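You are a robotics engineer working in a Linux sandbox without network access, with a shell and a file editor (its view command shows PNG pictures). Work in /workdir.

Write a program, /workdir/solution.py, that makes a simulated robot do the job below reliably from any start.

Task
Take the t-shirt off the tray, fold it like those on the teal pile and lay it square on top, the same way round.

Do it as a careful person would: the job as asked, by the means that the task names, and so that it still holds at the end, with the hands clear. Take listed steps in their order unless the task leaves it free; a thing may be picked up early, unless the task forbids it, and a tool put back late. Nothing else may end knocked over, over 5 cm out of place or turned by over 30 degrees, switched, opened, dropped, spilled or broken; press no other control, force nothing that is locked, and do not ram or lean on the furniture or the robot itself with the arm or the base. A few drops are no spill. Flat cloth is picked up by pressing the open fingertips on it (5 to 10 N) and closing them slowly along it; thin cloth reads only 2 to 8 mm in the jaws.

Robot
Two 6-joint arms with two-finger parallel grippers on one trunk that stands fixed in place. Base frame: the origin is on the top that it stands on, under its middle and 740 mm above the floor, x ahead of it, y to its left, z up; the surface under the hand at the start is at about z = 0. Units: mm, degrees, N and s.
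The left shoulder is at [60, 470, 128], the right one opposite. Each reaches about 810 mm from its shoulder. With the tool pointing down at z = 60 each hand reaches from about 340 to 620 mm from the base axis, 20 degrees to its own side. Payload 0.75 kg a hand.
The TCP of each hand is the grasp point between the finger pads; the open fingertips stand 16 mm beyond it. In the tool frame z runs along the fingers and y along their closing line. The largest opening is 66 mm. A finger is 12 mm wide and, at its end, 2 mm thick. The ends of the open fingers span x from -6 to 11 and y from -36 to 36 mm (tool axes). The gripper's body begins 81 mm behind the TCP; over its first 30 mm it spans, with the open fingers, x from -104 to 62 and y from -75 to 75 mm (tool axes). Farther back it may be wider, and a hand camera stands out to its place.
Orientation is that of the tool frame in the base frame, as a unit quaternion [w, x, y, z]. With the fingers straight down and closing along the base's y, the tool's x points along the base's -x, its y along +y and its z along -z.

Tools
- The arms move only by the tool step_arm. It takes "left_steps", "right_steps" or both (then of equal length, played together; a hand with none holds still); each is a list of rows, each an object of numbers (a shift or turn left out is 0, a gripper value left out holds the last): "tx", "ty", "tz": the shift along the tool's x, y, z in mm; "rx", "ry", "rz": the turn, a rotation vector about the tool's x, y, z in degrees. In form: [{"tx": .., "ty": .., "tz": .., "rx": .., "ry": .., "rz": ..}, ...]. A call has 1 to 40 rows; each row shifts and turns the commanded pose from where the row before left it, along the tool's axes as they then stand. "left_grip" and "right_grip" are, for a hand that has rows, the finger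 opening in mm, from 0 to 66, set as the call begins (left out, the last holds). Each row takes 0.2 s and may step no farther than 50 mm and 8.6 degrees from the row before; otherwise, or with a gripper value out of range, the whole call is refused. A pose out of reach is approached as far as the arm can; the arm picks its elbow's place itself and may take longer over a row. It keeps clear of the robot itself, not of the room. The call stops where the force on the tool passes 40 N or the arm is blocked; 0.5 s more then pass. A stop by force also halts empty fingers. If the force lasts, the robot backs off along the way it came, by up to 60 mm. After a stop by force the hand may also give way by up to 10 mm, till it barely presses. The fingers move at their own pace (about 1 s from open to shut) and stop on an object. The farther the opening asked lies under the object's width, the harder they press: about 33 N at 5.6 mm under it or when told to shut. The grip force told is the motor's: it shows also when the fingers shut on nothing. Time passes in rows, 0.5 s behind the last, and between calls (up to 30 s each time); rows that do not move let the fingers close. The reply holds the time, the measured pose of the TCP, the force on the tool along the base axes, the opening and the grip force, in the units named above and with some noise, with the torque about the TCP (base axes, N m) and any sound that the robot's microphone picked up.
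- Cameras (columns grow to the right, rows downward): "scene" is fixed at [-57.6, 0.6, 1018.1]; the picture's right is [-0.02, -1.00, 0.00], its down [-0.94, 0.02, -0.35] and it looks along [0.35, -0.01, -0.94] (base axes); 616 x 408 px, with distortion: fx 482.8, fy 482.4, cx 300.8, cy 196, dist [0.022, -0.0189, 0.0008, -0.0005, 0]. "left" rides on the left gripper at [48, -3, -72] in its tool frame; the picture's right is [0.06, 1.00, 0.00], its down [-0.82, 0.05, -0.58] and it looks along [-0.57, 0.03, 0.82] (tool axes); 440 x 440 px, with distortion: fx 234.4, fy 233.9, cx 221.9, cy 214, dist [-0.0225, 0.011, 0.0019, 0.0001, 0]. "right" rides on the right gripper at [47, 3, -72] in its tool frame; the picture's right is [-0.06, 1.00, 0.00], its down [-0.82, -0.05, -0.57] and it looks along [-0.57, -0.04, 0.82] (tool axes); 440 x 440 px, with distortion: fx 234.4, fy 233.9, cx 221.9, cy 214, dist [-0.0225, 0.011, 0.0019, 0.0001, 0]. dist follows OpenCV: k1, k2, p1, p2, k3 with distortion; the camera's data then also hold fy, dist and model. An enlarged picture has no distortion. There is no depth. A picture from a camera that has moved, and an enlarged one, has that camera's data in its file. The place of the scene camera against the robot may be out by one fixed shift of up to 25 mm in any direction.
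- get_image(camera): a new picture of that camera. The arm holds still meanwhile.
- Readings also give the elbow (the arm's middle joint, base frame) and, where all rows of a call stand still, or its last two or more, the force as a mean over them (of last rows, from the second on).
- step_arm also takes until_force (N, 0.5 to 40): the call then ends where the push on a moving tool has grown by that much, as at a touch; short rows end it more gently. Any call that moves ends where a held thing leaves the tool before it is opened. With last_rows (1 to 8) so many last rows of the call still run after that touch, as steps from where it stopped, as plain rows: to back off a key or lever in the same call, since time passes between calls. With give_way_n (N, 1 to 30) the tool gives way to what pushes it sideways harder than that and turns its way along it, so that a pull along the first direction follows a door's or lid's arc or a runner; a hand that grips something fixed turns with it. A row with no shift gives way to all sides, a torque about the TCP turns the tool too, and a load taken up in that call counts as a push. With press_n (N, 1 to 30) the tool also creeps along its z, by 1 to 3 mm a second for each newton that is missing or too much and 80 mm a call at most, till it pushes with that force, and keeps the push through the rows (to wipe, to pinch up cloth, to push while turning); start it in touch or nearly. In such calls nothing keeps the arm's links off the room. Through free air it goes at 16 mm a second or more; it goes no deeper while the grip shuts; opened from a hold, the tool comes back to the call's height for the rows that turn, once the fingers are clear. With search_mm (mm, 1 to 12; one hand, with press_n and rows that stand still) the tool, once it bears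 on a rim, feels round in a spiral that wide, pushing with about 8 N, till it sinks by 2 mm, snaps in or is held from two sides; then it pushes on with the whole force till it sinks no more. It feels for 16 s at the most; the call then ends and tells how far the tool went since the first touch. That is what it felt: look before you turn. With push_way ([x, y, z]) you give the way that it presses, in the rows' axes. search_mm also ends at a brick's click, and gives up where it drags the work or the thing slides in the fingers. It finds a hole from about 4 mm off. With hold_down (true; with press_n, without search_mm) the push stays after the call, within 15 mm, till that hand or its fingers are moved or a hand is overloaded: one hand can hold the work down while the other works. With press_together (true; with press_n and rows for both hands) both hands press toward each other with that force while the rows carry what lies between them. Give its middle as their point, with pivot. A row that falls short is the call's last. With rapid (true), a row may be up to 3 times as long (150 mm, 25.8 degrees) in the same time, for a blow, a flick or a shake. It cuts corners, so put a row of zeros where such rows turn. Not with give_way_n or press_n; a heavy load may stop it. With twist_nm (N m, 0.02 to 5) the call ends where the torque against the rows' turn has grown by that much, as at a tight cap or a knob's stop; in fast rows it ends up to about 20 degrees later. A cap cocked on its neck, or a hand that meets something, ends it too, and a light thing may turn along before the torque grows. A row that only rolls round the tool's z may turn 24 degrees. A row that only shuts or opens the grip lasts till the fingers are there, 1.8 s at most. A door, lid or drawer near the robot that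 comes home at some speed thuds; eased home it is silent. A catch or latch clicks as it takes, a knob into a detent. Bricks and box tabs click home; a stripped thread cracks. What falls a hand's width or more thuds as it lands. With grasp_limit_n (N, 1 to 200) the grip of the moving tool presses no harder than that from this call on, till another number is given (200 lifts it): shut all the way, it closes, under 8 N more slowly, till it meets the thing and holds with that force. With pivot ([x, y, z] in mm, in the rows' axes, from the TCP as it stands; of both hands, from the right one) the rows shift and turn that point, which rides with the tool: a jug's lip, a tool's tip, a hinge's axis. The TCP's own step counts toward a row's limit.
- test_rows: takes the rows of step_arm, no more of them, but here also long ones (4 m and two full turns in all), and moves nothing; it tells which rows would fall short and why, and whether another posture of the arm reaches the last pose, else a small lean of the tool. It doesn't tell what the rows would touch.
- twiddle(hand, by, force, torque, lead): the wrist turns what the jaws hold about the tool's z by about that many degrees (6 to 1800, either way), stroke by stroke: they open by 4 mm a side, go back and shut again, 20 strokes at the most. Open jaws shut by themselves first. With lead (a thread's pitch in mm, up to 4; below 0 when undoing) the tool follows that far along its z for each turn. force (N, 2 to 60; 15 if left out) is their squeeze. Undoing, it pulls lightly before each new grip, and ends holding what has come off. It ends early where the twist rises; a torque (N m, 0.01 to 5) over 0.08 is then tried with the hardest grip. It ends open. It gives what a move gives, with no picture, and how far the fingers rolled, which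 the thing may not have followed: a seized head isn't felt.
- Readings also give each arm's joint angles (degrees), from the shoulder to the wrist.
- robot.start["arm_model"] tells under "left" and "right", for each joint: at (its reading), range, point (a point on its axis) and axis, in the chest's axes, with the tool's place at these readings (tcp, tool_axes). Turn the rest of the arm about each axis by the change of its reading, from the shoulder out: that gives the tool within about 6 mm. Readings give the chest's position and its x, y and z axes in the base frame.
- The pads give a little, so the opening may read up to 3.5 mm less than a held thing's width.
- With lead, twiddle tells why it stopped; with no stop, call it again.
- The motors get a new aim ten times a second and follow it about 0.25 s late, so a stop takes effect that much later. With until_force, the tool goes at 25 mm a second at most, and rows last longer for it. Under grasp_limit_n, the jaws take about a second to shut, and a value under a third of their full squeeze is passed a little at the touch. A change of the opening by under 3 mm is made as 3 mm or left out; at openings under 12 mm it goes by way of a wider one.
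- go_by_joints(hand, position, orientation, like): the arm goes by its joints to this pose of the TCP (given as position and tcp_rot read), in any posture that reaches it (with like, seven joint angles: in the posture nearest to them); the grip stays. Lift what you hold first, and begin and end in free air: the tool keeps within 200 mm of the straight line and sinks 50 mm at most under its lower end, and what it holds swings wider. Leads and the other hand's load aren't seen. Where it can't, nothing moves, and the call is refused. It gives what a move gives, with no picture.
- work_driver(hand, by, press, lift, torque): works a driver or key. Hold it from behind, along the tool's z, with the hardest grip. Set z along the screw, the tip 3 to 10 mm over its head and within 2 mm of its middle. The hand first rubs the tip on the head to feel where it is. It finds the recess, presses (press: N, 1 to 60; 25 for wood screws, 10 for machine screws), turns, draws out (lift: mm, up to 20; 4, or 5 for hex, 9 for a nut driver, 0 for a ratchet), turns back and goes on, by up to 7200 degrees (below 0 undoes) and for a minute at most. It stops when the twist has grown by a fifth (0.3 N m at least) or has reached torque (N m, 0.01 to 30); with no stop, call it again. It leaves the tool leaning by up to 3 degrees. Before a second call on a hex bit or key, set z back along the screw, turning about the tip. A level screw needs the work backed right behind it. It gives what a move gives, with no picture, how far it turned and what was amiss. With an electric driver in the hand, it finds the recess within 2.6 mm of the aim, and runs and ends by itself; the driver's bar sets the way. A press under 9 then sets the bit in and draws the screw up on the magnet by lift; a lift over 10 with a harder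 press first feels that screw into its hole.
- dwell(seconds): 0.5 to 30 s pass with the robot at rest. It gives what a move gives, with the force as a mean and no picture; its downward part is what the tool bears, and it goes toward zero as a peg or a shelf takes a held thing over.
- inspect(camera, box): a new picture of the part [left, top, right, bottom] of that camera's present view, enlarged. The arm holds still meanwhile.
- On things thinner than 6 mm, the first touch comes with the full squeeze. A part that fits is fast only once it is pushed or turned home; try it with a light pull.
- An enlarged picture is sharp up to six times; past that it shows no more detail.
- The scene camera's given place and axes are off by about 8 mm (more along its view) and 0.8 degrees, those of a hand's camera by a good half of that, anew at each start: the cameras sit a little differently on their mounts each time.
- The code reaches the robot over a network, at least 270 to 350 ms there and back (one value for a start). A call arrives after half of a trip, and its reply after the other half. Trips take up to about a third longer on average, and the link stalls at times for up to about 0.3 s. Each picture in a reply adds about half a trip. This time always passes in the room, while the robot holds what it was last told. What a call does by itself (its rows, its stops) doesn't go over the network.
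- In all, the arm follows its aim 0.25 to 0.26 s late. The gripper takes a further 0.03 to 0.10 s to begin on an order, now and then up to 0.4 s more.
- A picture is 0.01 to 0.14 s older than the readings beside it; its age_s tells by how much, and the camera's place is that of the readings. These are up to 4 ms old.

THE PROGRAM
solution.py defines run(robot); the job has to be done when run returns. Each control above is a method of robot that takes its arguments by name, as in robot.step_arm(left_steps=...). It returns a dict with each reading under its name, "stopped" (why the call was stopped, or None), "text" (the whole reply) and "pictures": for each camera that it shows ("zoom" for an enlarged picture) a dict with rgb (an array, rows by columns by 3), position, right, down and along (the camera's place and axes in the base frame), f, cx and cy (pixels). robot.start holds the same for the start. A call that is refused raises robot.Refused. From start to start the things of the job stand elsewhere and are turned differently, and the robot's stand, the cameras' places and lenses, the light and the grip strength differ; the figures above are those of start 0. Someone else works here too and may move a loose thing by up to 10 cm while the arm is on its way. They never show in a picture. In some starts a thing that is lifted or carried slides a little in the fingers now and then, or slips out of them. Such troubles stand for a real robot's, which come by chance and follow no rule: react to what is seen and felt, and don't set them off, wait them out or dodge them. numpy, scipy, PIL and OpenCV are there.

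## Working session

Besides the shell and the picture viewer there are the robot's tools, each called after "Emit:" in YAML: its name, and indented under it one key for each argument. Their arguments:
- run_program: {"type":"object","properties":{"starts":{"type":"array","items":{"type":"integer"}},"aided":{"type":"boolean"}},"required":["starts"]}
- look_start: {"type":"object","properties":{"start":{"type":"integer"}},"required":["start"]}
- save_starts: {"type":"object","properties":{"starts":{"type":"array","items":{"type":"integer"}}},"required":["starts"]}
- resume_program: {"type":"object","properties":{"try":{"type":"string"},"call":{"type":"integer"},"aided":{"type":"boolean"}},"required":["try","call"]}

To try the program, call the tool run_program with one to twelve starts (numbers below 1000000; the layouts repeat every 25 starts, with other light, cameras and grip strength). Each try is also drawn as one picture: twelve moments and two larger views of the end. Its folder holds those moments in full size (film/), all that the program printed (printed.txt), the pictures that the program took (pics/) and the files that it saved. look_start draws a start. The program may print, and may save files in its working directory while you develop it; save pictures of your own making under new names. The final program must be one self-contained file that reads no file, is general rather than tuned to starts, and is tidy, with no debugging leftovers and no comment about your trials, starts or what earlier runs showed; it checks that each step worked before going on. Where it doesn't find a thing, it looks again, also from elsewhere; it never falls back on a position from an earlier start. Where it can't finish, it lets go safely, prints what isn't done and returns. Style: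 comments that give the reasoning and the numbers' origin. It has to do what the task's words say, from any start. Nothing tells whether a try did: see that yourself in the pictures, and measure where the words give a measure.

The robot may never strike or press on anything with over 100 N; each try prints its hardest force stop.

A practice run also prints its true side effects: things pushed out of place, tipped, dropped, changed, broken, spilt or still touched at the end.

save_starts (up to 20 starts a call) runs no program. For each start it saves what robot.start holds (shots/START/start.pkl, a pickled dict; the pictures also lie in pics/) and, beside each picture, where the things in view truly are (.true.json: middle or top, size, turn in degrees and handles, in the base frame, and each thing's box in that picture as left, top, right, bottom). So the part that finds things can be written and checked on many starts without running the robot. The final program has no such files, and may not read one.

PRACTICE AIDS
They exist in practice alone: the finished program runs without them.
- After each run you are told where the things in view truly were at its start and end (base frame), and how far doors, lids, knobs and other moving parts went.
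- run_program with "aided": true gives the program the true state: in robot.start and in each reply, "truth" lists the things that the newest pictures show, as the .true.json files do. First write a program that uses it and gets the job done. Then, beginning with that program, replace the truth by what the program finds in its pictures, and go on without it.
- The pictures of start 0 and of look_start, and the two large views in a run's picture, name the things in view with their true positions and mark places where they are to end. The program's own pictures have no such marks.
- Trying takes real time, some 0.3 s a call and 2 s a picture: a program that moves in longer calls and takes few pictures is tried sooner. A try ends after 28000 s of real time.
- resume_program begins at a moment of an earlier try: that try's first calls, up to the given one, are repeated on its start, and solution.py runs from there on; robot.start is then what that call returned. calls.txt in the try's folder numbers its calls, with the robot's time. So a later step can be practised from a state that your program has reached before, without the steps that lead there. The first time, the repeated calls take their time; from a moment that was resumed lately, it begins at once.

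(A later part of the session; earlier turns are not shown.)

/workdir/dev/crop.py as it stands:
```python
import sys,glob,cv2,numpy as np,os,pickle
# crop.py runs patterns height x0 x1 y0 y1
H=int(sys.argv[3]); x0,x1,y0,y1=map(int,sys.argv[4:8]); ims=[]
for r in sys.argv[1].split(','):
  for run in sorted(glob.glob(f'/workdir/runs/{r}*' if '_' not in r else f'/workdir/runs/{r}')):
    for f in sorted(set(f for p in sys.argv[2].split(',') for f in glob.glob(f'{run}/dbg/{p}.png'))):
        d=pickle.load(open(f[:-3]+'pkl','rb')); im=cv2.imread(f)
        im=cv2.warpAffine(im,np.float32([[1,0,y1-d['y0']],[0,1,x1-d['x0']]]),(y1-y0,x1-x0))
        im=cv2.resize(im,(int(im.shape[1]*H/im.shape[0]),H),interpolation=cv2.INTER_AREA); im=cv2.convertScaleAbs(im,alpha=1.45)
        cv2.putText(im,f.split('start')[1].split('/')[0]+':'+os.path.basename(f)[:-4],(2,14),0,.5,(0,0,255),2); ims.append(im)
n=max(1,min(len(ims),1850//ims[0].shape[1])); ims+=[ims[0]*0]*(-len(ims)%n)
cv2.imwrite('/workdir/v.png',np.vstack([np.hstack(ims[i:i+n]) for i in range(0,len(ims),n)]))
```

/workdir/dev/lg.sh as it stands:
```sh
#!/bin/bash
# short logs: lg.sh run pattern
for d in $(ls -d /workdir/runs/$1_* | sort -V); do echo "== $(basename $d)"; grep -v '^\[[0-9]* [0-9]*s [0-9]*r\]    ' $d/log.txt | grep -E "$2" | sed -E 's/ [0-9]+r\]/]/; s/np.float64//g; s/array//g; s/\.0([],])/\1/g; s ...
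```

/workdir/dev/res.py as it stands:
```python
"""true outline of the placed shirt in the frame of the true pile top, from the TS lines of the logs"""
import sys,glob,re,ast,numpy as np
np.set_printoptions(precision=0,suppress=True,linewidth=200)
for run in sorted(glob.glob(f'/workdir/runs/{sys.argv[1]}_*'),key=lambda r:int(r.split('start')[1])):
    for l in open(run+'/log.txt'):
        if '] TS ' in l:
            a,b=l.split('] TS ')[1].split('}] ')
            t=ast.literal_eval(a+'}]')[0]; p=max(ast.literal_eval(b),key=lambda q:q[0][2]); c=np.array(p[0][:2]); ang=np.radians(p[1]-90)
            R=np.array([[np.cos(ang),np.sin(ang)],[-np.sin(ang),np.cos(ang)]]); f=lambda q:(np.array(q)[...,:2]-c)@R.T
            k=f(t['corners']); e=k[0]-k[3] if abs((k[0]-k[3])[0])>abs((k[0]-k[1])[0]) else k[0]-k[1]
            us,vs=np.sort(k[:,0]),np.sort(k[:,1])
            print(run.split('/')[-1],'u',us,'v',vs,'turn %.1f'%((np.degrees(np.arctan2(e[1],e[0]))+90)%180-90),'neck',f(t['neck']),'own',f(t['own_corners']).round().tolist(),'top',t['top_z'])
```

```bash
cd /workdir; dev/lg.sh 035 'TROUBLE|strip|packet|judge|GOOD|Error|laid|held \[' 150; python3 dev/res.py 035;  python3 dev/crop.py 035 '*placed' 330 150 500 0 340
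```

```text
== 035_start136
[161 379s] laid [519.6 -96.1] 175.1 [441.6 438.4 437.7] 320 153 31
[228 573s] TROUBLE spread_out stopped in row 22 (left hand): the held thing left the tool; the commanded pose is now the measured one
[271 689s] TROUBLE spread_out stopped in row 23 (right hand): the held thing left the tool; the commanded pose is now the measured one
[300 752s] TROUBLE fold_and_stack the shirt would not lie flat
== 035_start137
[84 207s] laid [560.9 -51.3] -179.8 [471.5 475. 479.4] 345 214 1
[127 301s] strip [[-101, 100], [-107, 102], [-105, 108], [-101, 108], [-91, 100]] [201. 209. 213. 209. 191.]
[137 333s] packet [431.5 -53. ] 0.0 [245. 224.] fill 0.8 fold [249. 252. 248.] edges [[-104, 101], [-109, 105], [-111, 109]]
[160 396s] held [ 6.5 12.3] -3.6 [-126.2 20.7] 1.0
[164 410s] held [9. 3.1] 3.6 [-123.7 -5.2] 6.4
[168 420s] judge collar [-124.5 -3.2] slant 2.3 spacing 59.0 [-130.5 -127.5] [137.5 116.5]
[168 420s] TROUBLE fold_and_stack the shirt does not lie square on the pile
== 035_start138
[86 201s] laid [ 493.1 -109.3] 173.3 [435.5 433.8 419.6] 173 141 60
[117 304s] laid [553.4 -37.5] -178.6 [482.3 479.8 480.3] 346 236 13
[135 363s] TROUBLE fold_and_stack the shirt would not lie flat
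== 035_start139
[82 201s] laid [557.9 -44.1] -179.0 [484.8 480.9 482.4] 348 221 2
[124 292s] strip [[-86, 104], [-90, 98], [-94, 99], [-95, 97], [-94, 96]] [190.3 188.3 193.1 192.1 189.3]
[134 318s] packet [422.5 -54. ] 0.0 [243. 202.] fill 0.8 fold [256. 257. 253.] edges [[-86, 103], [-90, 103], [-93, 107]]
[146 349s] TROUBLE fetch_pile stopped in row 30 (left hand): the force on the tool passed its limit at 40 N (the readings are from after the stop); th
[172 416s] held [ 7.5 10.8] -2.4 [-125.3 16.4] 1.0
[176 430s] held [6.5 1.8] 1.4 [-126.5 -1.4] 5.3
[180 439s] judge collar [-130.2 1.4] slant 0.7 spacing 57.0 [-131.5 -136.5] [131.5 102.5]
[180 439s] TROUBLE fold_and_stack the shirt does not lie square on the pile
== 035_start140
[85 206s] laid [554.8 -53.5] -179.4 [479.5 483.9 477.1] 342 219 4
[127 299s] strip [[-83, 96], [-89, 101], [-99, 107], [-100, 107], [-93, 97]] [179.1 190.2 206.1 207. 190.2]
[137 334s] packet [423. -63.5] 0.0 [244. 209.] fill 0.8 fold [252. 254. 251.] edges [[-92, 94], [-89, 102], [-95, 109]]
[161 398s] held [13.6 5.2] -0.9 [-119.3 7.4] 1.0
[165 412s] held [13. 1.] 2.5 [-119.9 -4.7] 2.9
[169 426s] judge collar [-120.3 -6.4] slant 3.3 spacing 56.3 [-132.3 -121.1] [133.4 102. ]
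[169 426s] GOOD
== 035_start141
[82 209s] laid [559.9 -50.9] -180.0 [479.9 481.9 482. ] 342 226 3
[123 303s] strip [[-93, 102], [-98, 104], [-103, 110], [-103, 113], [-104, 104]] [195. 202. 213. 216. 208.]
[132 332s] packet [418.9 -58.5] -1.0 [246.2 216.3] fill 0.8 fold [254. 264. 259.] edges [[-99, 106], [-96, 108], [-101, 112]]
[155 396s] held [ 6.1 15.3] -5.4 [-126.3 27.8] 1.0
[159 410s] held [0.3 5.4] -0.2 [-132.7 5.8] 8.0
[163 420s] judge collar [-132.1 4. ] slant 0.2 spacing 56.1 [-134.1 -135.5] [127.7 108.1]
[163 420s] TROUBLE fold_and_stack the shirt does not lie square on the pile
== 035_start142
[68 155s] TROUBLE spread_out stopped in row 4 (right hand): the held thing left the tool; the commanded pose is now the measured one
[92 224s] TROUBLE spread_out nothing in the fingers
[132 336s] laid [555.9 -27.3] -176.9 [491.2 489.4 493. ] 340 212 5
[173 430s] strip [[-115, 77], [-114, 78], [-112, 84], [-105, 78], [-93, 100]] [192.6 192.6 196.3 183.3 192.8]
[183 457s] packet [412.3 -18. ] 2.4 [244.5 202.1] fill 0.9 fold [263. 264. 259.] edges [[-116, 85], [-118, 84], [-117, 82]]
[207 520s] held [ 3.6 -2.4] -1.1 [-129.4 0.2] 1.0
[211 530s] judge collar [-125.1 -7.7] slant 1.0 spacing 56.8 [-136.9 -123.4] [126.9 122.5]
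[211 530s] TROUBLE fold_and_stack the shirt does not lie square on the pile
== 035_start143
[83 209s] laid [557.4 -58.5] 179.8 [468.8 477.5 479.1] 346 212 5
[124 304s] strip [[-100, 103], [-103, 102], [-99, 103], [-90, 99], [-77, 101]] [203. 205. 202. 189. 178.]
[134 332s] packet [428.7 -58.1] 3.4 [245.2 210. ] fill 0.9 fold [247. 249. 247.] edges [[-103, 98], [-105, 101], [-101, 109]]
[157 395s] held [15.8 10.4] -1.6 [-117.2 14. ] 1.0
[161 409s] held [10.2 2.6] 1.6 [-122.8 -1.1] 4.6
[165 418s] judge collar [-121.6 -8.3] slant 4.6 spacing 57.2 [-130.4 -122.3] [138.5 102.6]
[165 418s] TROUBLE fold_and_stack the shirt does not lie square on the pile
== 035_start144
[82 200s] laid [558.3 -43.6] -179.0 [473. 473.4 474.9] 345 221 5
[123 292s] strip [[-116, 75], [-115, 88], [-110, 101], [-106, 103], [-94, 95]] [191. 202.9 211. 209. 189.1]
[133 319s] packet [417.3 -41. ] -2.0 [250.5 222.9] fill 0.8 fold [261. 264. 254.] edges [[-112, 74], [-115, 90], [-115, 99]]
[156 382s] held [-11.2 12.9] -2.1 [-144.1 17.9] 1.0
[160 396s] held [-12.7 0.1] 2.1 [-145.6 -4.9] 5.7
[164 406s] judge collar [-135.4 -19.9] slant 6.8 spacing 57.1 [-134.9 -140.5] [142.2 121. ]
[164 406s] TROUBLE fold_and_stack the shirt does not lie square on the pile
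== 035_start145
[127 356s] laid [554.3 -48.6] -179.8 [472.8 470.3 475.8] 340 222 8
[168 450s] strip [[-95, 103], [-101, 105], [-105, 109], [-103, 110], [-93, 101]] [198. 206. 214. 213. 194.]
[177 475s] packet [414.9 -55.9] -2.7 [246.9 216.2] fill 0.8 fold [256. 262. 252.] edges [[-95, 101], [-101, 103], [-104, 108]]
[201 541s] held [8.9 8.8] 0.5 [-124.1 7.6] 1.0
[205 555s] held [7.1 3.8] 2.9 [-125.8 -3. ] 3.0
[209 565s] judge collar [-127.3 -0.1] slant 1.7 spacing 54.8 [-141.2 -140.8] [133.8 106.9]
[209 565s] TROUBLE fold_and_stack the shirt does not lie square on the pile
== 035_start146
[84 206s] laid [556.6 -57.7] 180.0 [474.7 475.6 476.6] 343 227 2
[125 296s] strip [[-94, 102], [-99, 97], [-101, 99], [-96, 102], [-84, 101]] [196. 196. 200. 198. 185.]
[134 321s] packet [421.1 -60.8] -1.5 [248.7 200.2] fill 0.9 fold [254. 260. 256.] edges [[-92, 104], [-96, 101], [-99, 99]]
[158 385s] held [ 2.1 -1. ] -0.8 [-130.8 0.8] 1.0
[162 394s] judge collar [-131.6 5.3] slant -2.1 spacing 55.6 [-129.6 -131.1] [130.9 101.8]
[162 394s] TROUBLE fold_and_stack the shirt does not lie square on the pile
== 035_start147
[87 220s] laid [504.3 -28.8] -175.0 [422.9 428.9 436.7] 66 174 5
[118 321s] laid [554.3 -46.6] -178.6 [478.2 480.3 472.8] 341 221 4
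[157 415s] strip [[-80, 106], [-86, 99], [-88, 97], [-87, 99], [-89, 91]] [186.4 185.4 185.7 186.4 180.4]
[167 443s] packet [420.4 -58.9] -0.3 [255.6 189.4] fill 0.9 fold [260. 261. 256.] edges [[-77, 106], [-84, 101], [-87, 100]]
[179 474s] TROUBLE fetch_pile stopped in row 30 (left hand): the force on the tool passed its limit at 40 N (the readings are from after the stop); th
[205 540s] TROUBLE fold_and_stack the print does not show
[221 585s] TROUBLE return_pile the pile is not back in its place
[244 633s] TROUBLE return_pile the pile is not back in its place
[267 680s] TROUBLE return_pile the pile is not back in its place
035_start137 u [-124. -104.  110.  135.] v [-120.  -94.   84.  112.] turn 6.2 neck [-124.   -9.] own [[-68.0, -110.0], [-70.0, 39.0], [-54.0, 43.0], [-57.0, -99.0]] top 73.0
035_start139 u [-131. -107.  112.  125.] v [-128.  -92.   87.  104.] turn 8.8 neck [-128.    0.] own [[-57.0, -135.0], [-58.0, 19.0], [-62.0, 30.0], [-74.0, 5.0]] top 74.0
035_start140 u [-114. -109.  117.  122.] v [-101.  -99.   83.  101.] turn -0.3 neck [-123.  -12.] own [[-73.0, -100.0], [-52.0, 42.0], [-61.0, -2.0], [-50.0, -53.0]] top 79.0
035_start141 u [-135. -115.  118.  122.] v [-117. -104.   70.  107.] turn 3.1 neck [-129.    3.] own [[-62.0, -137.0], [-80.0, 54.0], [-59.0, 15.0], [-73.0, -63.0]] top 71.0
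035_start142 u [-132. -111.  119.  124.] v [-124.  -83.   88.   98.] turn 9.8 neck [-129.   -4.] own [[-80.0, -109.0], [-64.0, 119.0], [-30.0, 0.0], [-84.0, -1.0]] top 78.0
035_start143 u [-116. -105.  113.  132.] v [-112.  -93.   85.   92.] turn 4.6 neck [-122.  -14.] own [[-78.0, -85.0], [-89.0, 45.0], [-64.0, -18.0], [-68.0, -40.0]] top 74.0
035_start144 u [-141. -108.  116.  137.] v [-124.  -94.   75.  103.] turn 6.9 neck [-130.  -18.] own [[-42.0, -131.0], [-51.0, 69.0], [-61.0, 30.0], [-63.0, -60.0]] top 85.0
035_start145 u [-128. -126.  108.  121.] v [-110. -103.   97.  100.] turn 1.7 neck [-130.  -13.] own [[-63.0, -142.0], [-81.0, 68.0], [-72.0, 38.0], [-64.0, -37.0]] top 78.0
035_start146 u [-133. -119.  104.  114.] v [-119. -109.   89.   93.] turn 2.5 neck [-131.   -3.] own [[-79.0, -111.0], [-58.0, 22.0], [-72.0, 15.0], [-61.0, 2.0]] top 76.0
```

View /workdir/v.png

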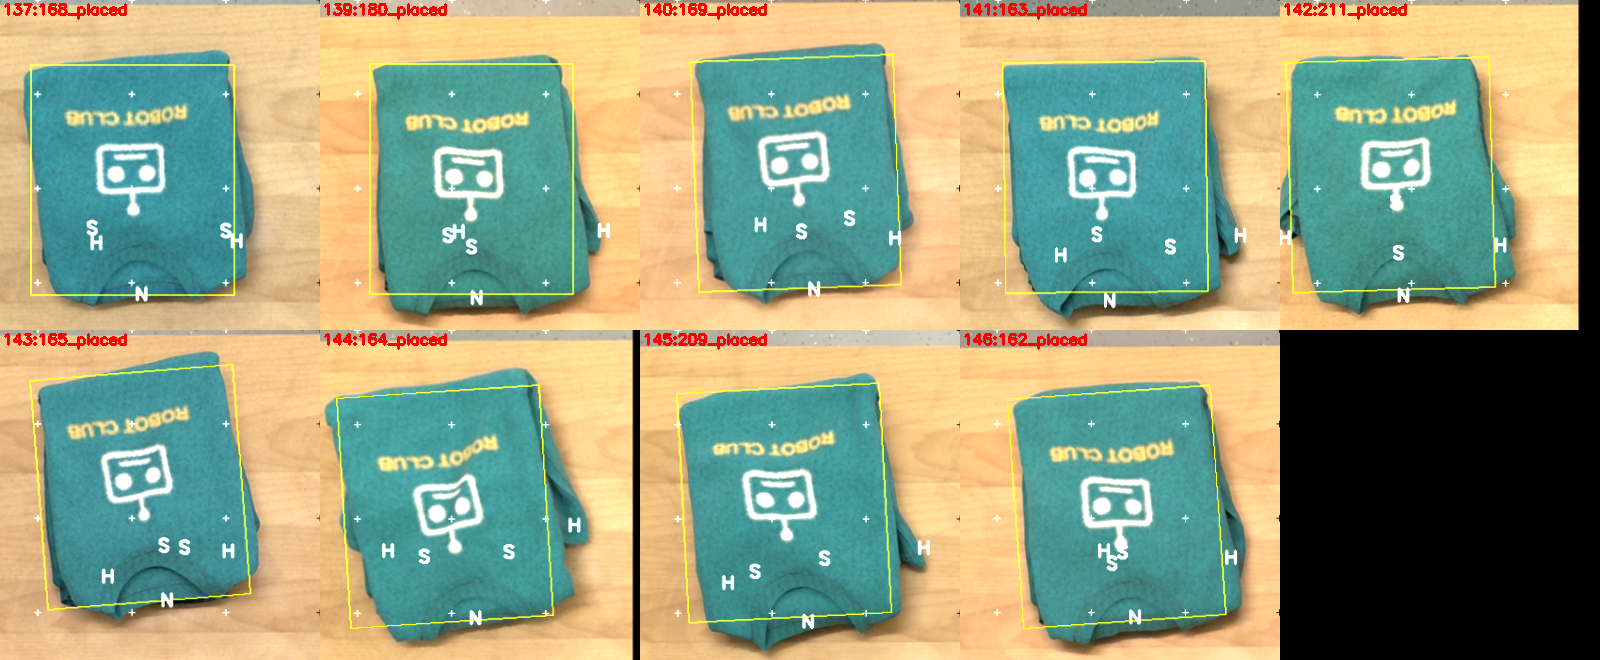

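```bash
cd /workdir; wc -l dev/*.py; cat dev/base.py
```

```text
   404 dev/base.py
   328 dev/base_024.py
   389 dev/base_025.py
     4 dev/calposes.py
    29 dev/caltest.py
    14 dev/caltest2.py
    22 dev/col.py
   139 dev/core.py
    12 dev/crop.py
    45 dev/dbg.py
   670 dev/job.py
   295 dev/job_021.py
   412 dev/job_024.py
   471 dev/job_025.py
   543 dev/job_030.py
   609 dev/job_031.py
   652 dev/job_032.py
   670 dev/job_035.py
    46 dev/mock.py
    13 dev/pick.py
     9 dev/pk.py
     8 dev/pv.py
    12 dev/res.py
    13 dev/seq.py
   113 dev/shape.py
    17 dev/sheet.py
    32 dev/stub_resume.py
    11 dev/t1.py
    16 dev/t2.py
    12 dev/t3.py
    14 dev/t4.py
     7 dev/t5.py
    38 dev/t6.py
     8 dev/t7.py
     7 dev/t8.py
    22 dev/t9.py
  6106 total
import cv2
import numpy as np
from scipy import ndimage
from scipy.optimize import least_squares, minimize
from scipy.spatial.transform import Rotation

HANDS = ("left", "right")
SIDE = {"left": 1.0, "right": -1.0}
OTHER = {"left": "right", "right": "left"}
UP = np.array([0.0, 0.0, 1.0])
SHOULDER = {"left": np.array([60.0, 470.0, 128.0]), "right": np.array([60.0, -470.0, 128.0])}
UPPER_ARM, FOREARM, WRIST_TO_TCP = 306.0, 300.0, 200.0
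TIP = np.array([2.5, 0.0, 16.0])


def note(*what):
    pass


def show(name, view, *marks, **more):
    pass


class Trouble(Exception):
    """A step did not work; the caller lets go, looks again and retries."""


def unit(v):
    v = np.asarray(v, float)
    return v / max(np.linalg.norm(v), 1e-9)


def dist(a, b):
    return float(np.linalg.norm(np.asarray(a, float) - b))


def heading(v):
    return float(np.degrees(np.arctan2(v[1], v[0])))


def way(angle):
    return np.array([np.cos(np.radians(angle)), np.sin(np.radians(angle))])


def wrap(angle, period=360.0):
    return (angle + period / 2) % period - period / 2


def at(xy, z):
    return np.array([xy[0], xy[1], z], float)


def turn(vector):
    return Rotation.from_rotvec(vector).as_matrix()


def tool(yaw, tilt=0.0, forward=0.0):
    rot = turn(UP * np.radians(yaw)) @ turn([0, -np.radians(tilt), 0]) @ np.diag([-1.0, 1.0, -1.0])
    return turn([0, -np.radians(forward), 0]) @ rot


def bearing(hand, point):
    return heading(np.asarray(point, float)[:2] - SHOULDER[hand][:2])


def posture(hand, tcp, rot):
    wrist = tcp - WRIST_TO_TCP * rot[:, 2]
    span = wrist - SHOULDER[hand]
    stretch = np.linalg.norm(span)
    out = unit(span * [1, 1, 0])
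    d = min(stretch, UPPER_ARM + FOREARM - 0.1)
    rise = np.arctan2(span[2], span @ out) + np.arccos((UPPER_ARM**2 + d * d - FOREARM**2) / (2 * UPPER_ARM * d))
    elbow = SHOULDER[hand] + UPPER_ARM * (np.cos(rise) * out + np.sin(rise) * UP)
    fore, across = unit(wrist - elbow), np.cross(UP, out)
    axes = [(SHOULDER[hand], UP), (SHOULDER[hand], across), (elbow, across),
            (wrist, fore), (wrist, unit(np.cross(fore, rot[:, 2]))), (wrist, rot[:, 2])]
    return stretch, np.degrees(np.arccos(np.clip(fore @ rot[:, 2], -1, 1))), axes


def offset_pose(hand, tcp, rot, offsets):
    axes = posture(hand, tcp, rot)[2]
    shift = sum(o * np.cross(axis, tcp - point) for o, (point, axis) in zip(offsets, axes))
    return tcp + shift, turn(sum(o * axis for o, (_, axis) in zip(offsets, axes))) @ rot


def reaches(hand, tip, rot):
    stretch, bend, _ = posture(hand, tip - rot @ TIP, rot)
    return stretch < 588 and bend < 118


def leaned(hand, tip, rot):
    if reaches(hand, tip, rot):
        return rot
    axis = -np.cross(UP, unit((tip - SHOULDER[hand]) * [1, 1, 0]))
    for lean in np.arange(2.0, 100.0, 2.0):
        if reaches(hand, tip, turn(axis * np.radians(lean)) @ rot):
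            lean = next(a for a in np.arange(lean - 1.75, lean + 0.1, 0.25)
                        if reaches(hand, tip, turn(axis * np.radians(a)) @ rot))
            return turn(axis * np.radians(lean)) @ rot
    raise Trouble(f"the {hand} hand can't reach {np.round(tip)}")


def pinch_pose(hand, xy, yaw, least_tilt=0.0, hover=70.0):
    """Level fingertips, closing across yaw (or as near to that as the reach allows)."""
    out = bearing(hand, xy)
    off = wrap(yaw - out, 180)
    for share in np.linspace(1, 0, 11):
        for tilt in np.arange(least_tilt, 43, 3.0):
            rot = tool(out + off * share, tilt)
            if reaches(hand, at(xy, hover), rot):
                return rot
    return None


def project(cam, points):
    p = np.asarray(points, float) - cam["position"]
    depth = np.maximum(p @ cam["along"], 1.0)
    x, y = p @ cam["right"] / depth, p @ cam["down"] / depth
    if "dist" in cam:
        k1, k2, p1, p2, k3 = cam["dist"]
        r2 = np.minimum(x * x + y * y, 4.0)
        g = 1 + k1 * r2 + k2 * r2**2 + k3 * r2**3
        x, y = x * g + 2 * p1 * x * y + p2 * (r2 + 2 * x * x), y * g + p1 * (r2 + 2 * y * y) + 2 * p2 * x * y
    return np.stack([cam["f"] * x + cam["cx"], cam.get("fy", cam["f"]) * y + cam["cy"]], -1)


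def shifted(cam, error):
    rot = turn(error[3:6])
    return dict(cam, position=cam["position"] + error[:3], **{k: rot @ cam[k] for k in ("right", "down", "along")})


def fingertip_pixel(cam, tcp, rot):
    image = cv2.GaussianBlur(cam["rgb"], (0, 0), 1.0).astype(float)
    high, low = image.max(2), image.min(2)
    dark = (high < 0.5 * np.percentile(high, 75)) & (high - low < 0.38 * high + 3)
    dark = largest(ndimage.binary_opening(dark, np.ones((3, 3))))
    if dark.sum() < 500:
        return None
    pixels = np.argwhere(dark)[:, ::-1].astype(float)
    along = pixels @ unit(project(cam, tcp + 16 * rot[:, 2]) - project(cam, tcp - 20 * rot[:, 2]))
    return pixels[along > along.max() - 2].mean(0)


def largest(mask):
    labels, count = ndimage.label(mask)
    if count == 0:
        return mask
    return labels == 1 + np.argmax(np.bincount(labels.ravel())[1:])


class View:
    """Pictures redrawn from straight above on a level plane, one pixel a millimetre."""

    def __init__(self, cams, z, xs, ys):
        self.cams, self.x0, self.y0 = cams, xs[1], ys[1]
        self.x, self.y = np.meshgrid(np.arange(xs[1], xs[0], -1.0), np.arange(ys[1], ys[0], -1.0), indexing="ij")
        grid = np.stack([self.x, self.y, np.full_like(self.x, z)], -1)
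        self.rgb = np.zeros(grid.shape, np.float32)
        self.seen = np.zeros(self.x.shape, bool)
        for cam in cams:
            uv = project(cam, grid).astype(np.float32)
            rows, cols = cam["rgb"].shape[:2]
            new = (uv[..., 0] > 1) & (uv[..., 0] < cols - 2) & (uv[..., 1] > 1) & (uv[..., 1] < rows - 2) & ~self.seen
            self.rgb[new] = cv2.remap(cam["rgb"], uv[..., 0], uv[..., 1], cv2.INTER_LINEAR)[new] * cam.get("gain", 1)
            self.seen |= new
        self.classify()

    def classify(self):
        self.soft = cv2.GaussianBlur(self.rgb, (0, 0), 1.2) + 0.01
        r, g, b = np.moveaxis(self.soft, 2, 0)
        self.teal = (g > 1.25 * r) & (b > 1.15 * r) & self.seen

    def hidden_side(self):
        """The side on which cloth runs out of the pictures, if it does."""
        cut = self.y[self.teal & ndimage.binary_dilation(~self.seen, iterations=3)]
        if np.sum(cut > -120) > 30 or self.teal.sum() < 5000:
            return "left"
        return "right" if len(cut) > 30 else None

    def grain(self):
        """Fine pattern of the picture, with its contrast evened out."""
        def blur(image, sigma):
            return cv2.GaussianBlur(image * self.seen, (0, 0), sigma) / (cv2.GaussianBlur(self.seen * 1.0, (0, 0), sigma) + 1e-6)

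        light = np.log(self.rgb[..., 0].astype(float) + 5)
        detail = blur(light, 2.5) - blur(light, 12)
        return self.seen * detail / np.sqrt(blur(detail**2, 25) + 1e-5)

    def xy(self, pixels):
        pixels = np.asarray(pixels, float)
        return np.stack([self.x0 - pixels[..., 1], self.y0 - pixels[..., 0]], -1)

    def px(self, xy):
        xy = np.asarray(xy, float)
        return np.stack([self.y0 - xy[..., 1], self.x0 - xy[..., 0]], -1)

    def points(self, mask):
        return np.stack([self.x[mask], self.y[mask]], -1)

    def outline(self, mask):
        found = cv2.findContours(mask.astype(np.uint8), cv2.RETR_EXTERNAL, cv2.CHAIN_APPROX_NONE)[0]
        return self.xy(max(found, key=len)[:, 0])


def aligned(cam, scene):
    """A hand camera's picture, turned until the table in it falls on the table in the scene picture."""
    area = (-100, 660), (cam["position"][1] - 520, cam["position"][1] + 520)
    own, known = View([cam], 0, *area), View([scene], 0, *area)
    shared = ndimage.binary_erosion(own.seen & known.seen, iterations=8) & (known.x > 40) & (known.x < 535)
    if shared.sum() < 8000:
        return cam
    every = slice(None, None, shared.sum() // 3000)
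    points = known.points(shared)[every]
    rays, target, grain = np.c_[points, np.zeros(len(points))] - cam["position"], known.grain()[shared][every], own.grain()

    def mismatch(degrees):
        back = rays @ turn(np.radians(degrees))
        pixels = own.px(cam["position"][:2] - back[:, :2] * cam["position"][2] / back[:, 2:])
        return 0.002 * np.sum(np.square(degrees)) - np.mean(target * ndimage.map_coordinates(grain, pixels.T[::-1], order=1))

    steps = np.arange(-6, 6.1, 0.6)
    guess = np.array(min(((a, b, c) for a in steps for b in steps for c in steps[2:-2:2]), key=mismatch))
    fit = minimize(mismatch, guess, method="Nelder-Mead", options={"initial_simplex": guess + 0.4 * np.eye(4, 3), "xatol": 0.02})
    note("aligned", fit.x, round(-fit.fun, 2), shared.sum())
    gain = np.median(known.rgb[shared]) / np.median(own.rgb[shared])
    return dict(shifted(cam, np.r_[0, 0, 0, np.radians(fit.x)]) if fit.fun < -0.2 else cam, gain=gain)


class Rig:
    def __init__(self, robot):
        self.robot = robot
        self.now = robot.start
        self.scene = robot.start["pictures"]["scene"]
        self.scene_error = np.zeros(6)
        self.offsets = {h: np.zeros(6) for h in HANDS}
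        self.aim, self.goal = {}, {}
        for hand in HANDS:
            self.adopt(hand)

    def call(self, name, **arguments):
        try:
            reply = getattr(self.robot, name)(**arguments)
        except self.robot.Refused as refusal:
            raise Trouble(str(refusal)) from refusal
        if "left_position" in reply:
            self.now = reply
        return reply

    def read(self, hand):
        w, x, y, z = self.now[hand + "_tcp_rot"]
        return np.array(self.now[hand + "_position"], float), Rotation.from_quat([x, y, z, w]).as_matrix()

    def where(self, hand):
        tcp, rot = offset_pose(hand, *self.read(hand), self.offsets[hand])
        return tcp + rot @ TIP, rot

    def adopt(self, hand):
        self.aim[hand], self.goal[hand] = self.read(hand), self.where(hand)

    def tip(self, hand):
        return self.goal[hand][0].copy()

    def gap(self, hand):
        return self.now[hand + "_finger_gap"]

    def plan(self, legs, step):
        hands = [h for h in HANDS if any(h in leg for leg in legs)]
        last, paths = dict(self.goal), {h: [] for h in hands}
        for leg in legs:
            ends = {}
            for h in hands:
                tip, rot = leg.get(h, last[h])
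                ends[h] = np.array(tip, float), last[h][1] if rot is None else rot

            def poses(share):
                found = {}
                for h in hands:
                    (p, rot), (q, end) = last[h], ends[h]
                    tip = p + (q - p) * share
                    rot = leaned(h, tip, rot @ turn(Rotation.from_matrix(rot.T @ end).as_rotvec() * share))
                    found[h] = offset_pose(h, tip - rot @ TIP, rot, -self.offsets[h])
                return found

            def cost(a, b):
                return max(max(dist(a[h][0], b[h][0]) / leg.get("step", step),
                               Rotation.from_matrix(a[h][1].T @ b[h][1]).magnitude() / np.radians(7.5)) for h in hands)

            shares = np.linspace(0, 1, 21)
            samples = [poses(s) for s in shares]
            spent = np.cumsum([0] + [cost(a, b) + 1e-6 for a, b in zip(samples, samples[1:])])
            count = max(leg.get("rows", 1), int(np.ceil(spent[-1] - 1e-3)))
            for share in np.interp(np.linspace(0, spent[-1], count + 1)[1:], spent, shares):
                for h, pose in poses(share).items():
                    paths[h].append(pose)
            last.update(ends)
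        return paths, last

    def move(self, *legs, grip=None, step=45.0, **options):
        legs = ({h: self.goal[h] for h in grip or ()} | legs[0],) + legs[1:] if legs else ({h: self.goal[h] for h in grip},)
        paths, ends = self.plan(legs, step)
        rows = {h: [] for h in paths}
        aim = dict(self.aim)
        for poses in zip(*paths.values()):
            parts = max(int(np.ceil(max(dist(aim[h][0], p) / 49.5, Rotation.from_matrix(aim[h][1].T @ r).magnitude()
                                        / np.radians(8.5), 0.1))) for h, (p, r) in zip(paths, poses))
            for h, (p, r) in zip(paths, poses):
                here, rot = aim[h]
                spin = Rotation.from_matrix(rot.T @ r).as_rotvec() / parts
                for _ in range(parts):
                    values = np.r_[rot.T @ (p - here) / parts, np.degrees(spin)]
                    rows[h].append(dict(zip(("tx", "ty", "tz", "rx", "ry", "rz"), map(float, values))))
                    rot = rot @ turn(spin)
                aim[h] = p, r
        for first in range(0, len(next(iter(rows.values()))), 40):
            reply = self.call("step_arm", **{h + "_steps": r[first:first + 40] for h, r in rows.items()},
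                              **{h + "_grip": float(g) for h, g in (grip or {}).items()}, **options)
            if reply["stopped"] or "out of reach" in reply["text"]:
                for h in paths:
                    self.adopt(h)
                raise Trouble(reply["stopped"] or "an arm fell short of its way")
        self.aim, self.goal = aim, ends

    def park(self, hands=HANDS, **options):
        self.move({h: (at(self.tip(h), max(self.tip(h)[2], 130)), None) for h in hands},
                  {h: ([300, SIDE[h] * 540, 240], tool(0)) for h in hands}, **options)

    def zoom(self, points):
        uv = project(shifted(self.scene, self.scene_error), points)
        size = self.scene["rgb"].shape[1::-1]
        low, high = np.clip(uv.min(0), 0, size), np.clip(uv.max(0), 0, size)
        if (high - low).min() < 20:
            return None
        return self.call("inspect", camera="scene", box=[int(v) for v in (*low, *high)])["pictures"]["zoom"]

    def hand_picture(self, hand):
        cam = self.call("get_image", camera=hand)["pictures"][hand]
        tcp, rot = self.read(hand)
        clear = int(project(cam, tcp + rot @ TIP)[1]) - 24
        true_tcp, true_rot = offset_pose(hand, tcp, rot, self.offsets[hand])
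        fix = true_rot @ rot.T
        return dict(cam, rgb=cam["rgb"][:clear], position=true_tcp + fix @ (cam["position"] - tcp),
                    **{k: fix @ cam[k] for k in ("right", "down", "along")})

    def lookout(self, hand, y):
        scene = shifted(self.call("get_image", camera="scene")["pictures"]["scene"], self.scene_error)
        cams = []
        for x, tilt in ((170, 0), (215, 14), (290, 24)):
            self.move({hand: ([x, y, 325], tool(0, tilt))}, {"rows": 2}, grip={hand: 66})
            cams.append(aligned(self.hand_picture(hand), scene))
        self.park([hand])
        return cams

    def look(self, xs=(-20, 640), ys=(-400, 470), z=4.0, tiles=1, spare=HANDS):
        cuts = np.linspace(*ys, tiles + 1)
        cams = [self.zoom([[x, y, z] for x in xs for y in part]) for part in zip(cuts, cuts[1:])]
        view = View([shifted(cam, self.scene_error) for cam in cams if cam], z, xs, ys)
        hidden = view.hidden_side()
        if hidden in spare:
            view = View(view.cams + self.lookout(hidden, SIDE[hidden] * 210), z, xs, ys)
        elif spare and view.teal.sum() < 5000:
            view = View(view.cams + self.lookout(spare[0], SIDE[spare[0]] * 40), z, xs, ys)
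        return view

    def in_view(self, point):
        uv = project(self.scene, point)
        return bool(np.all(uv > 22) and np.all(uv < np.array(self.scene["rgb"].shape[1::-1]) - 22))

    def calibrate(self):
        seen = []
        for i, h in enumerate(HANDS):
            for x, y, z, tilt, yaw in ((400, 300, 40, 45, 90), (330, 150, 40, 45, 100), (230, 180, 40, 45, 110), (430, 120, 90, 70, 90),
                                       (440, 300, 100, 70, 90), (330, 250, 200, 70, 90)):
                spots = [np.array([x, SIDE[h] * v, z if h == "left" and v >= 120 else max(z, 150)]) for v in range(y, -60, -30)]
                spot = next(filter(self.in_view, spots), None)
                if spot is None:
                    continue
                self.move({h: (at(self.tip(h), max(self.tip(h)[2], spot[2])), None)},
                          {h: (spot, tool(-SIDE[h] * yaw, tilt))}, {"rows": 1}, grip={h: 0})
                tcp, rot = self.read(h)
                tip = tcp + rot @ TIP
                cam = self.zoom([tip + [a, b, 0] for a in (-60, 60) for b in (-60, 60)])
                pixel = fingertip_pixel(cam, tcp, rot) if cam else None
                if pixel is not None:
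                    lever = np.array([np.cross(axis, tip - point) for point, axis in posture(h, tcp, rot)[2]]).T
                    seen.append((i, cam, tip, lever, pixel))
            self.park([h], grip={h: 50})

        def misses(e):
            return np.array([(project(shifted(cam, e), tip + lever @ e[6 + 6 * i:12 + 6 * i]) - pixel)
                             * dist(tip, cam["position"]) / cam["f"] for i, cam, tip, lever, pixel in seen])

        spread = np.r_[[15.0] * 3, np.radians([0.6] * 3 + [0.5, 0.5, 0.5, 2, 2, 2] * 2)]
        while True:
            if len(seen) < 5:
                raise Trouble("the scene camera does not see the fingertips")
            fit = least_squares(lambda e: np.r_[misses(e).ravel(), e / spread], np.zeros(18), x_scale=spread, loss="soft_l1", f_scale=2.0)
            left_over = np.hypot(*misses(fit.x).T)
            if left_over.max() < 4:
                break
            del seen[np.argmax(left_over)]
        self.scene_error, self.offsets = fit.x[:6], {"left": fit.x[6:12], "right": fit.x[12:]}
        note("calibration", np.hypot(*misses(fit.x).T).round(1))
        for h in HANDS:
            self.goal[h] = self.where(h)
```

```bash
cd /workdir; cat dev/shape.py
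```

```text
from base import *
from scipy.spatial import cKDTree

LENGTH, HALF = 503.0, 175.0
HALF_OUTLINE = [(13, 0, "collar"), (11, 30, "collar"), (0, 58, "collar"), (14, 77, "shoulder"), (53, 175, "sleeve"), (112, 268, "sleeve"),
                (215, 207, "sleeve"), (206, 180, "armpit"), (270, 179, "waist"), (LENGTH - 130, 176, "hip"), (LENGTH, 174, "hem"), (LENGTH, 0, None)]


def pattern():
    rows = []
    for (u0, v0, name), (u1, v1, _) in zip(HALF_OUTLINE, HALF_OUTLINE[1:]):
        a, b = np.array([u0, v0]), np.array([u1, v1])
        count = round(dist(a, b) / 8)
        du, dv = unit(b - a)
        for share in (np.arange(count) + 0.5) / count:
            for side in (1, -1):
                rows.append(((a + (b - a) * share) * [1, side], np.array([-dv, du * side]), name, side))
    return [np.array(column) for column in zip(*rows)]


POINTS, NORMALS, PARTS, SIDES = pattern()


class Frame:
    def __init__(self, origin, angle):
        self.origin, self.angle = np.asarray(origin, float), angle
        self.axes = np.array([way(angle), way(angle + 90)])

    def xy(self, *uv):
        return self.origin + np.asarray(uv if len(uv) == 2 else uv[0], float) @ self.axes

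    def uv(self, xy):
        return (np.asarray(xy, float) - self.origin) @ self.axes.T


def stray(uv, margin):
    """Share of an outline that lies beside or beyond the hem end of the pattern."""
    u, v = uv[..., 0], np.abs(uv[..., 1])
    return np.mean((u > LENGTH + margin) | (u > LENGTH - 150) & (v > HALF + margin), -1)


class Outline:
    def __init__(self, view, mask):
        raw = view.outline(mask)
        self.points = ndimage.gaussian_filter1d(raw, 2, axis=0, mode="wrap")
        tangent = ndimage.gaussian_filter1d(raw, 4, axis=0, order=1, mode="wrap")
        normals = tangent[:, ::-1] * [1, -1] / np.maximum(np.linalg.norm(tangent, axis=1, keepdims=True), 1e-6)
        self.normals = normals * np.sign(np.sum(normals * (raw - raw.mean(0))))
        self.tree = cKDTree(self.points)

    def hem_corner(self, leg=155):
        """Outward direction and place of a square corner whose straight legs are too long for a sleeve's."""
        length = np.r_[0, np.cumsum(np.linalg.norm(np.diff(self.points, axis=0), axis=1))]
        here = np.arange(0, length[-1], 3.0)
        offsets = np.linspace(15, leg, 15)
        index = np.searchsorted(length, (here[:, None, None] + np.array([offsets, -offsets])) % length[-1])
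        legs, corner = self.points[index] @ [1, 1j], np.searchsorted(length, here)
        chords = legs[..., -1] - legs[..., 0]
        chords /= np.maximum(np.abs(chords), 1e-6)
        bow = np.abs(((legs - legs[..., :1]) / (chords[..., None] + 1e-9)).imag).max((1, 2))
        skew = np.abs(90 - np.abs(np.angle(chords[:, 0] * chords[:, 1].conj(), deg=True)))
        outward = -np.c_[chords.sum(1).real, chords.sum(1).imag]
        good = (bow < 9) & (skew < 22) & (np.sum(outward * self.normals[corner], 1) > 0) & (outward[:, 0] > 0.3)
        if not good.any():
            return None
        best = np.argmin(np.where(good, bow, np.inf))
        note("corner", bow[best].round(1), skew[best].round(1))
        return self.points[corner[best]], unit(outward[best])

    def agreement(self, points, normals, width):
        gaps, nearest = self.tree.query(points, distance_upper_bound=3 * width)
        nearest = np.minimum(nearest, len(self.points) - 1)
        facing = np.sum(normals * self.normals[nearest], -1)
        return np.exp(-0.5 * (gaps / width) ** 2) * np.clip((facing - 0.8) / 0.15, 0, 1), nearest

    def fit(self, parts, width=8.0, side=None):
        chosen = np.isin(PARTS, parts) & ((SIDES == side) | (side is None))
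        points, normals = POINTS[chosen], NORMALS[chosen]
        z, n = points @ [1, 1j], normals @ [1, 1j]
        anchors = np.linspace(0, len(z) - 1, 14).astype(int)
        spin = (self.normals[::4] @ [1, 1j])[:, None] / n[anchors]
        shift = ((self.points[::4] @ [1, 1j])[:, None] - spin * z[anchors]).ravel()
        spin = spin.ravel()

        def plane(c):
            return np.stack([c.real, c.imag], -1)

        some = slice(None, None, 3)
        scores = self.agreement(plane(spin[:, None] * z[some] + shift[:, None]), plane(spin[:, None] * n[some]), 1.5 * width)[0].mean(1)
        scores -= (side is None) * 3 * stray(plane(((self.points[::12] @ [1, 1j]) - shift[:, None]) / spin[:, None]), 25)
        best = None
        for k in np.argsort(-scores)[:40]:
            frame = Frame(plane(shift[k]), np.degrees(np.angle(spin[k])))
            for w in width * np.array([2, 2, 1.5, 1.5, 1, 1, 1]):
                placed = frame.xy(points)
                weight, nearest = self.agreement(placed, normals @ frame.axes, w)
                across, arm = self.normals[nearest], placed - placed.mean(0)
                rows = np.c_[across, (arm[:, 0] * across[:, 1] - arm[:, 1] * across[:, 0]) / 100]
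                miss = np.sum((self.points[nearest] - placed) * across, 1)
                step = np.linalg.solve(rows.T @ (rows * weight[:, None]) + 0.2 * np.eye(3), rows.T @ (miss * weight))
                centre = placed.mean(0)
                frame = Frame(centre + step[:2] + turn(UP * step[2] / 100)[:2, :2] @ (frame.origin - centre),
                              frame.angle + np.degrees(step[2] / 100))
            frame.side = side
            frame.score = (self.agreement(frame.xy(points), normals @ frame.axes, width)[0].mean()
                           - (side is None) * 3 * stray(frame.uv(self.points), 15))
            if best is None or frame.score > best.score:
                best = frame
        return best


SLEEVE = ("shoulder", "sleeve", "armpit")
BOTTOM = ("hip", "hem")
```

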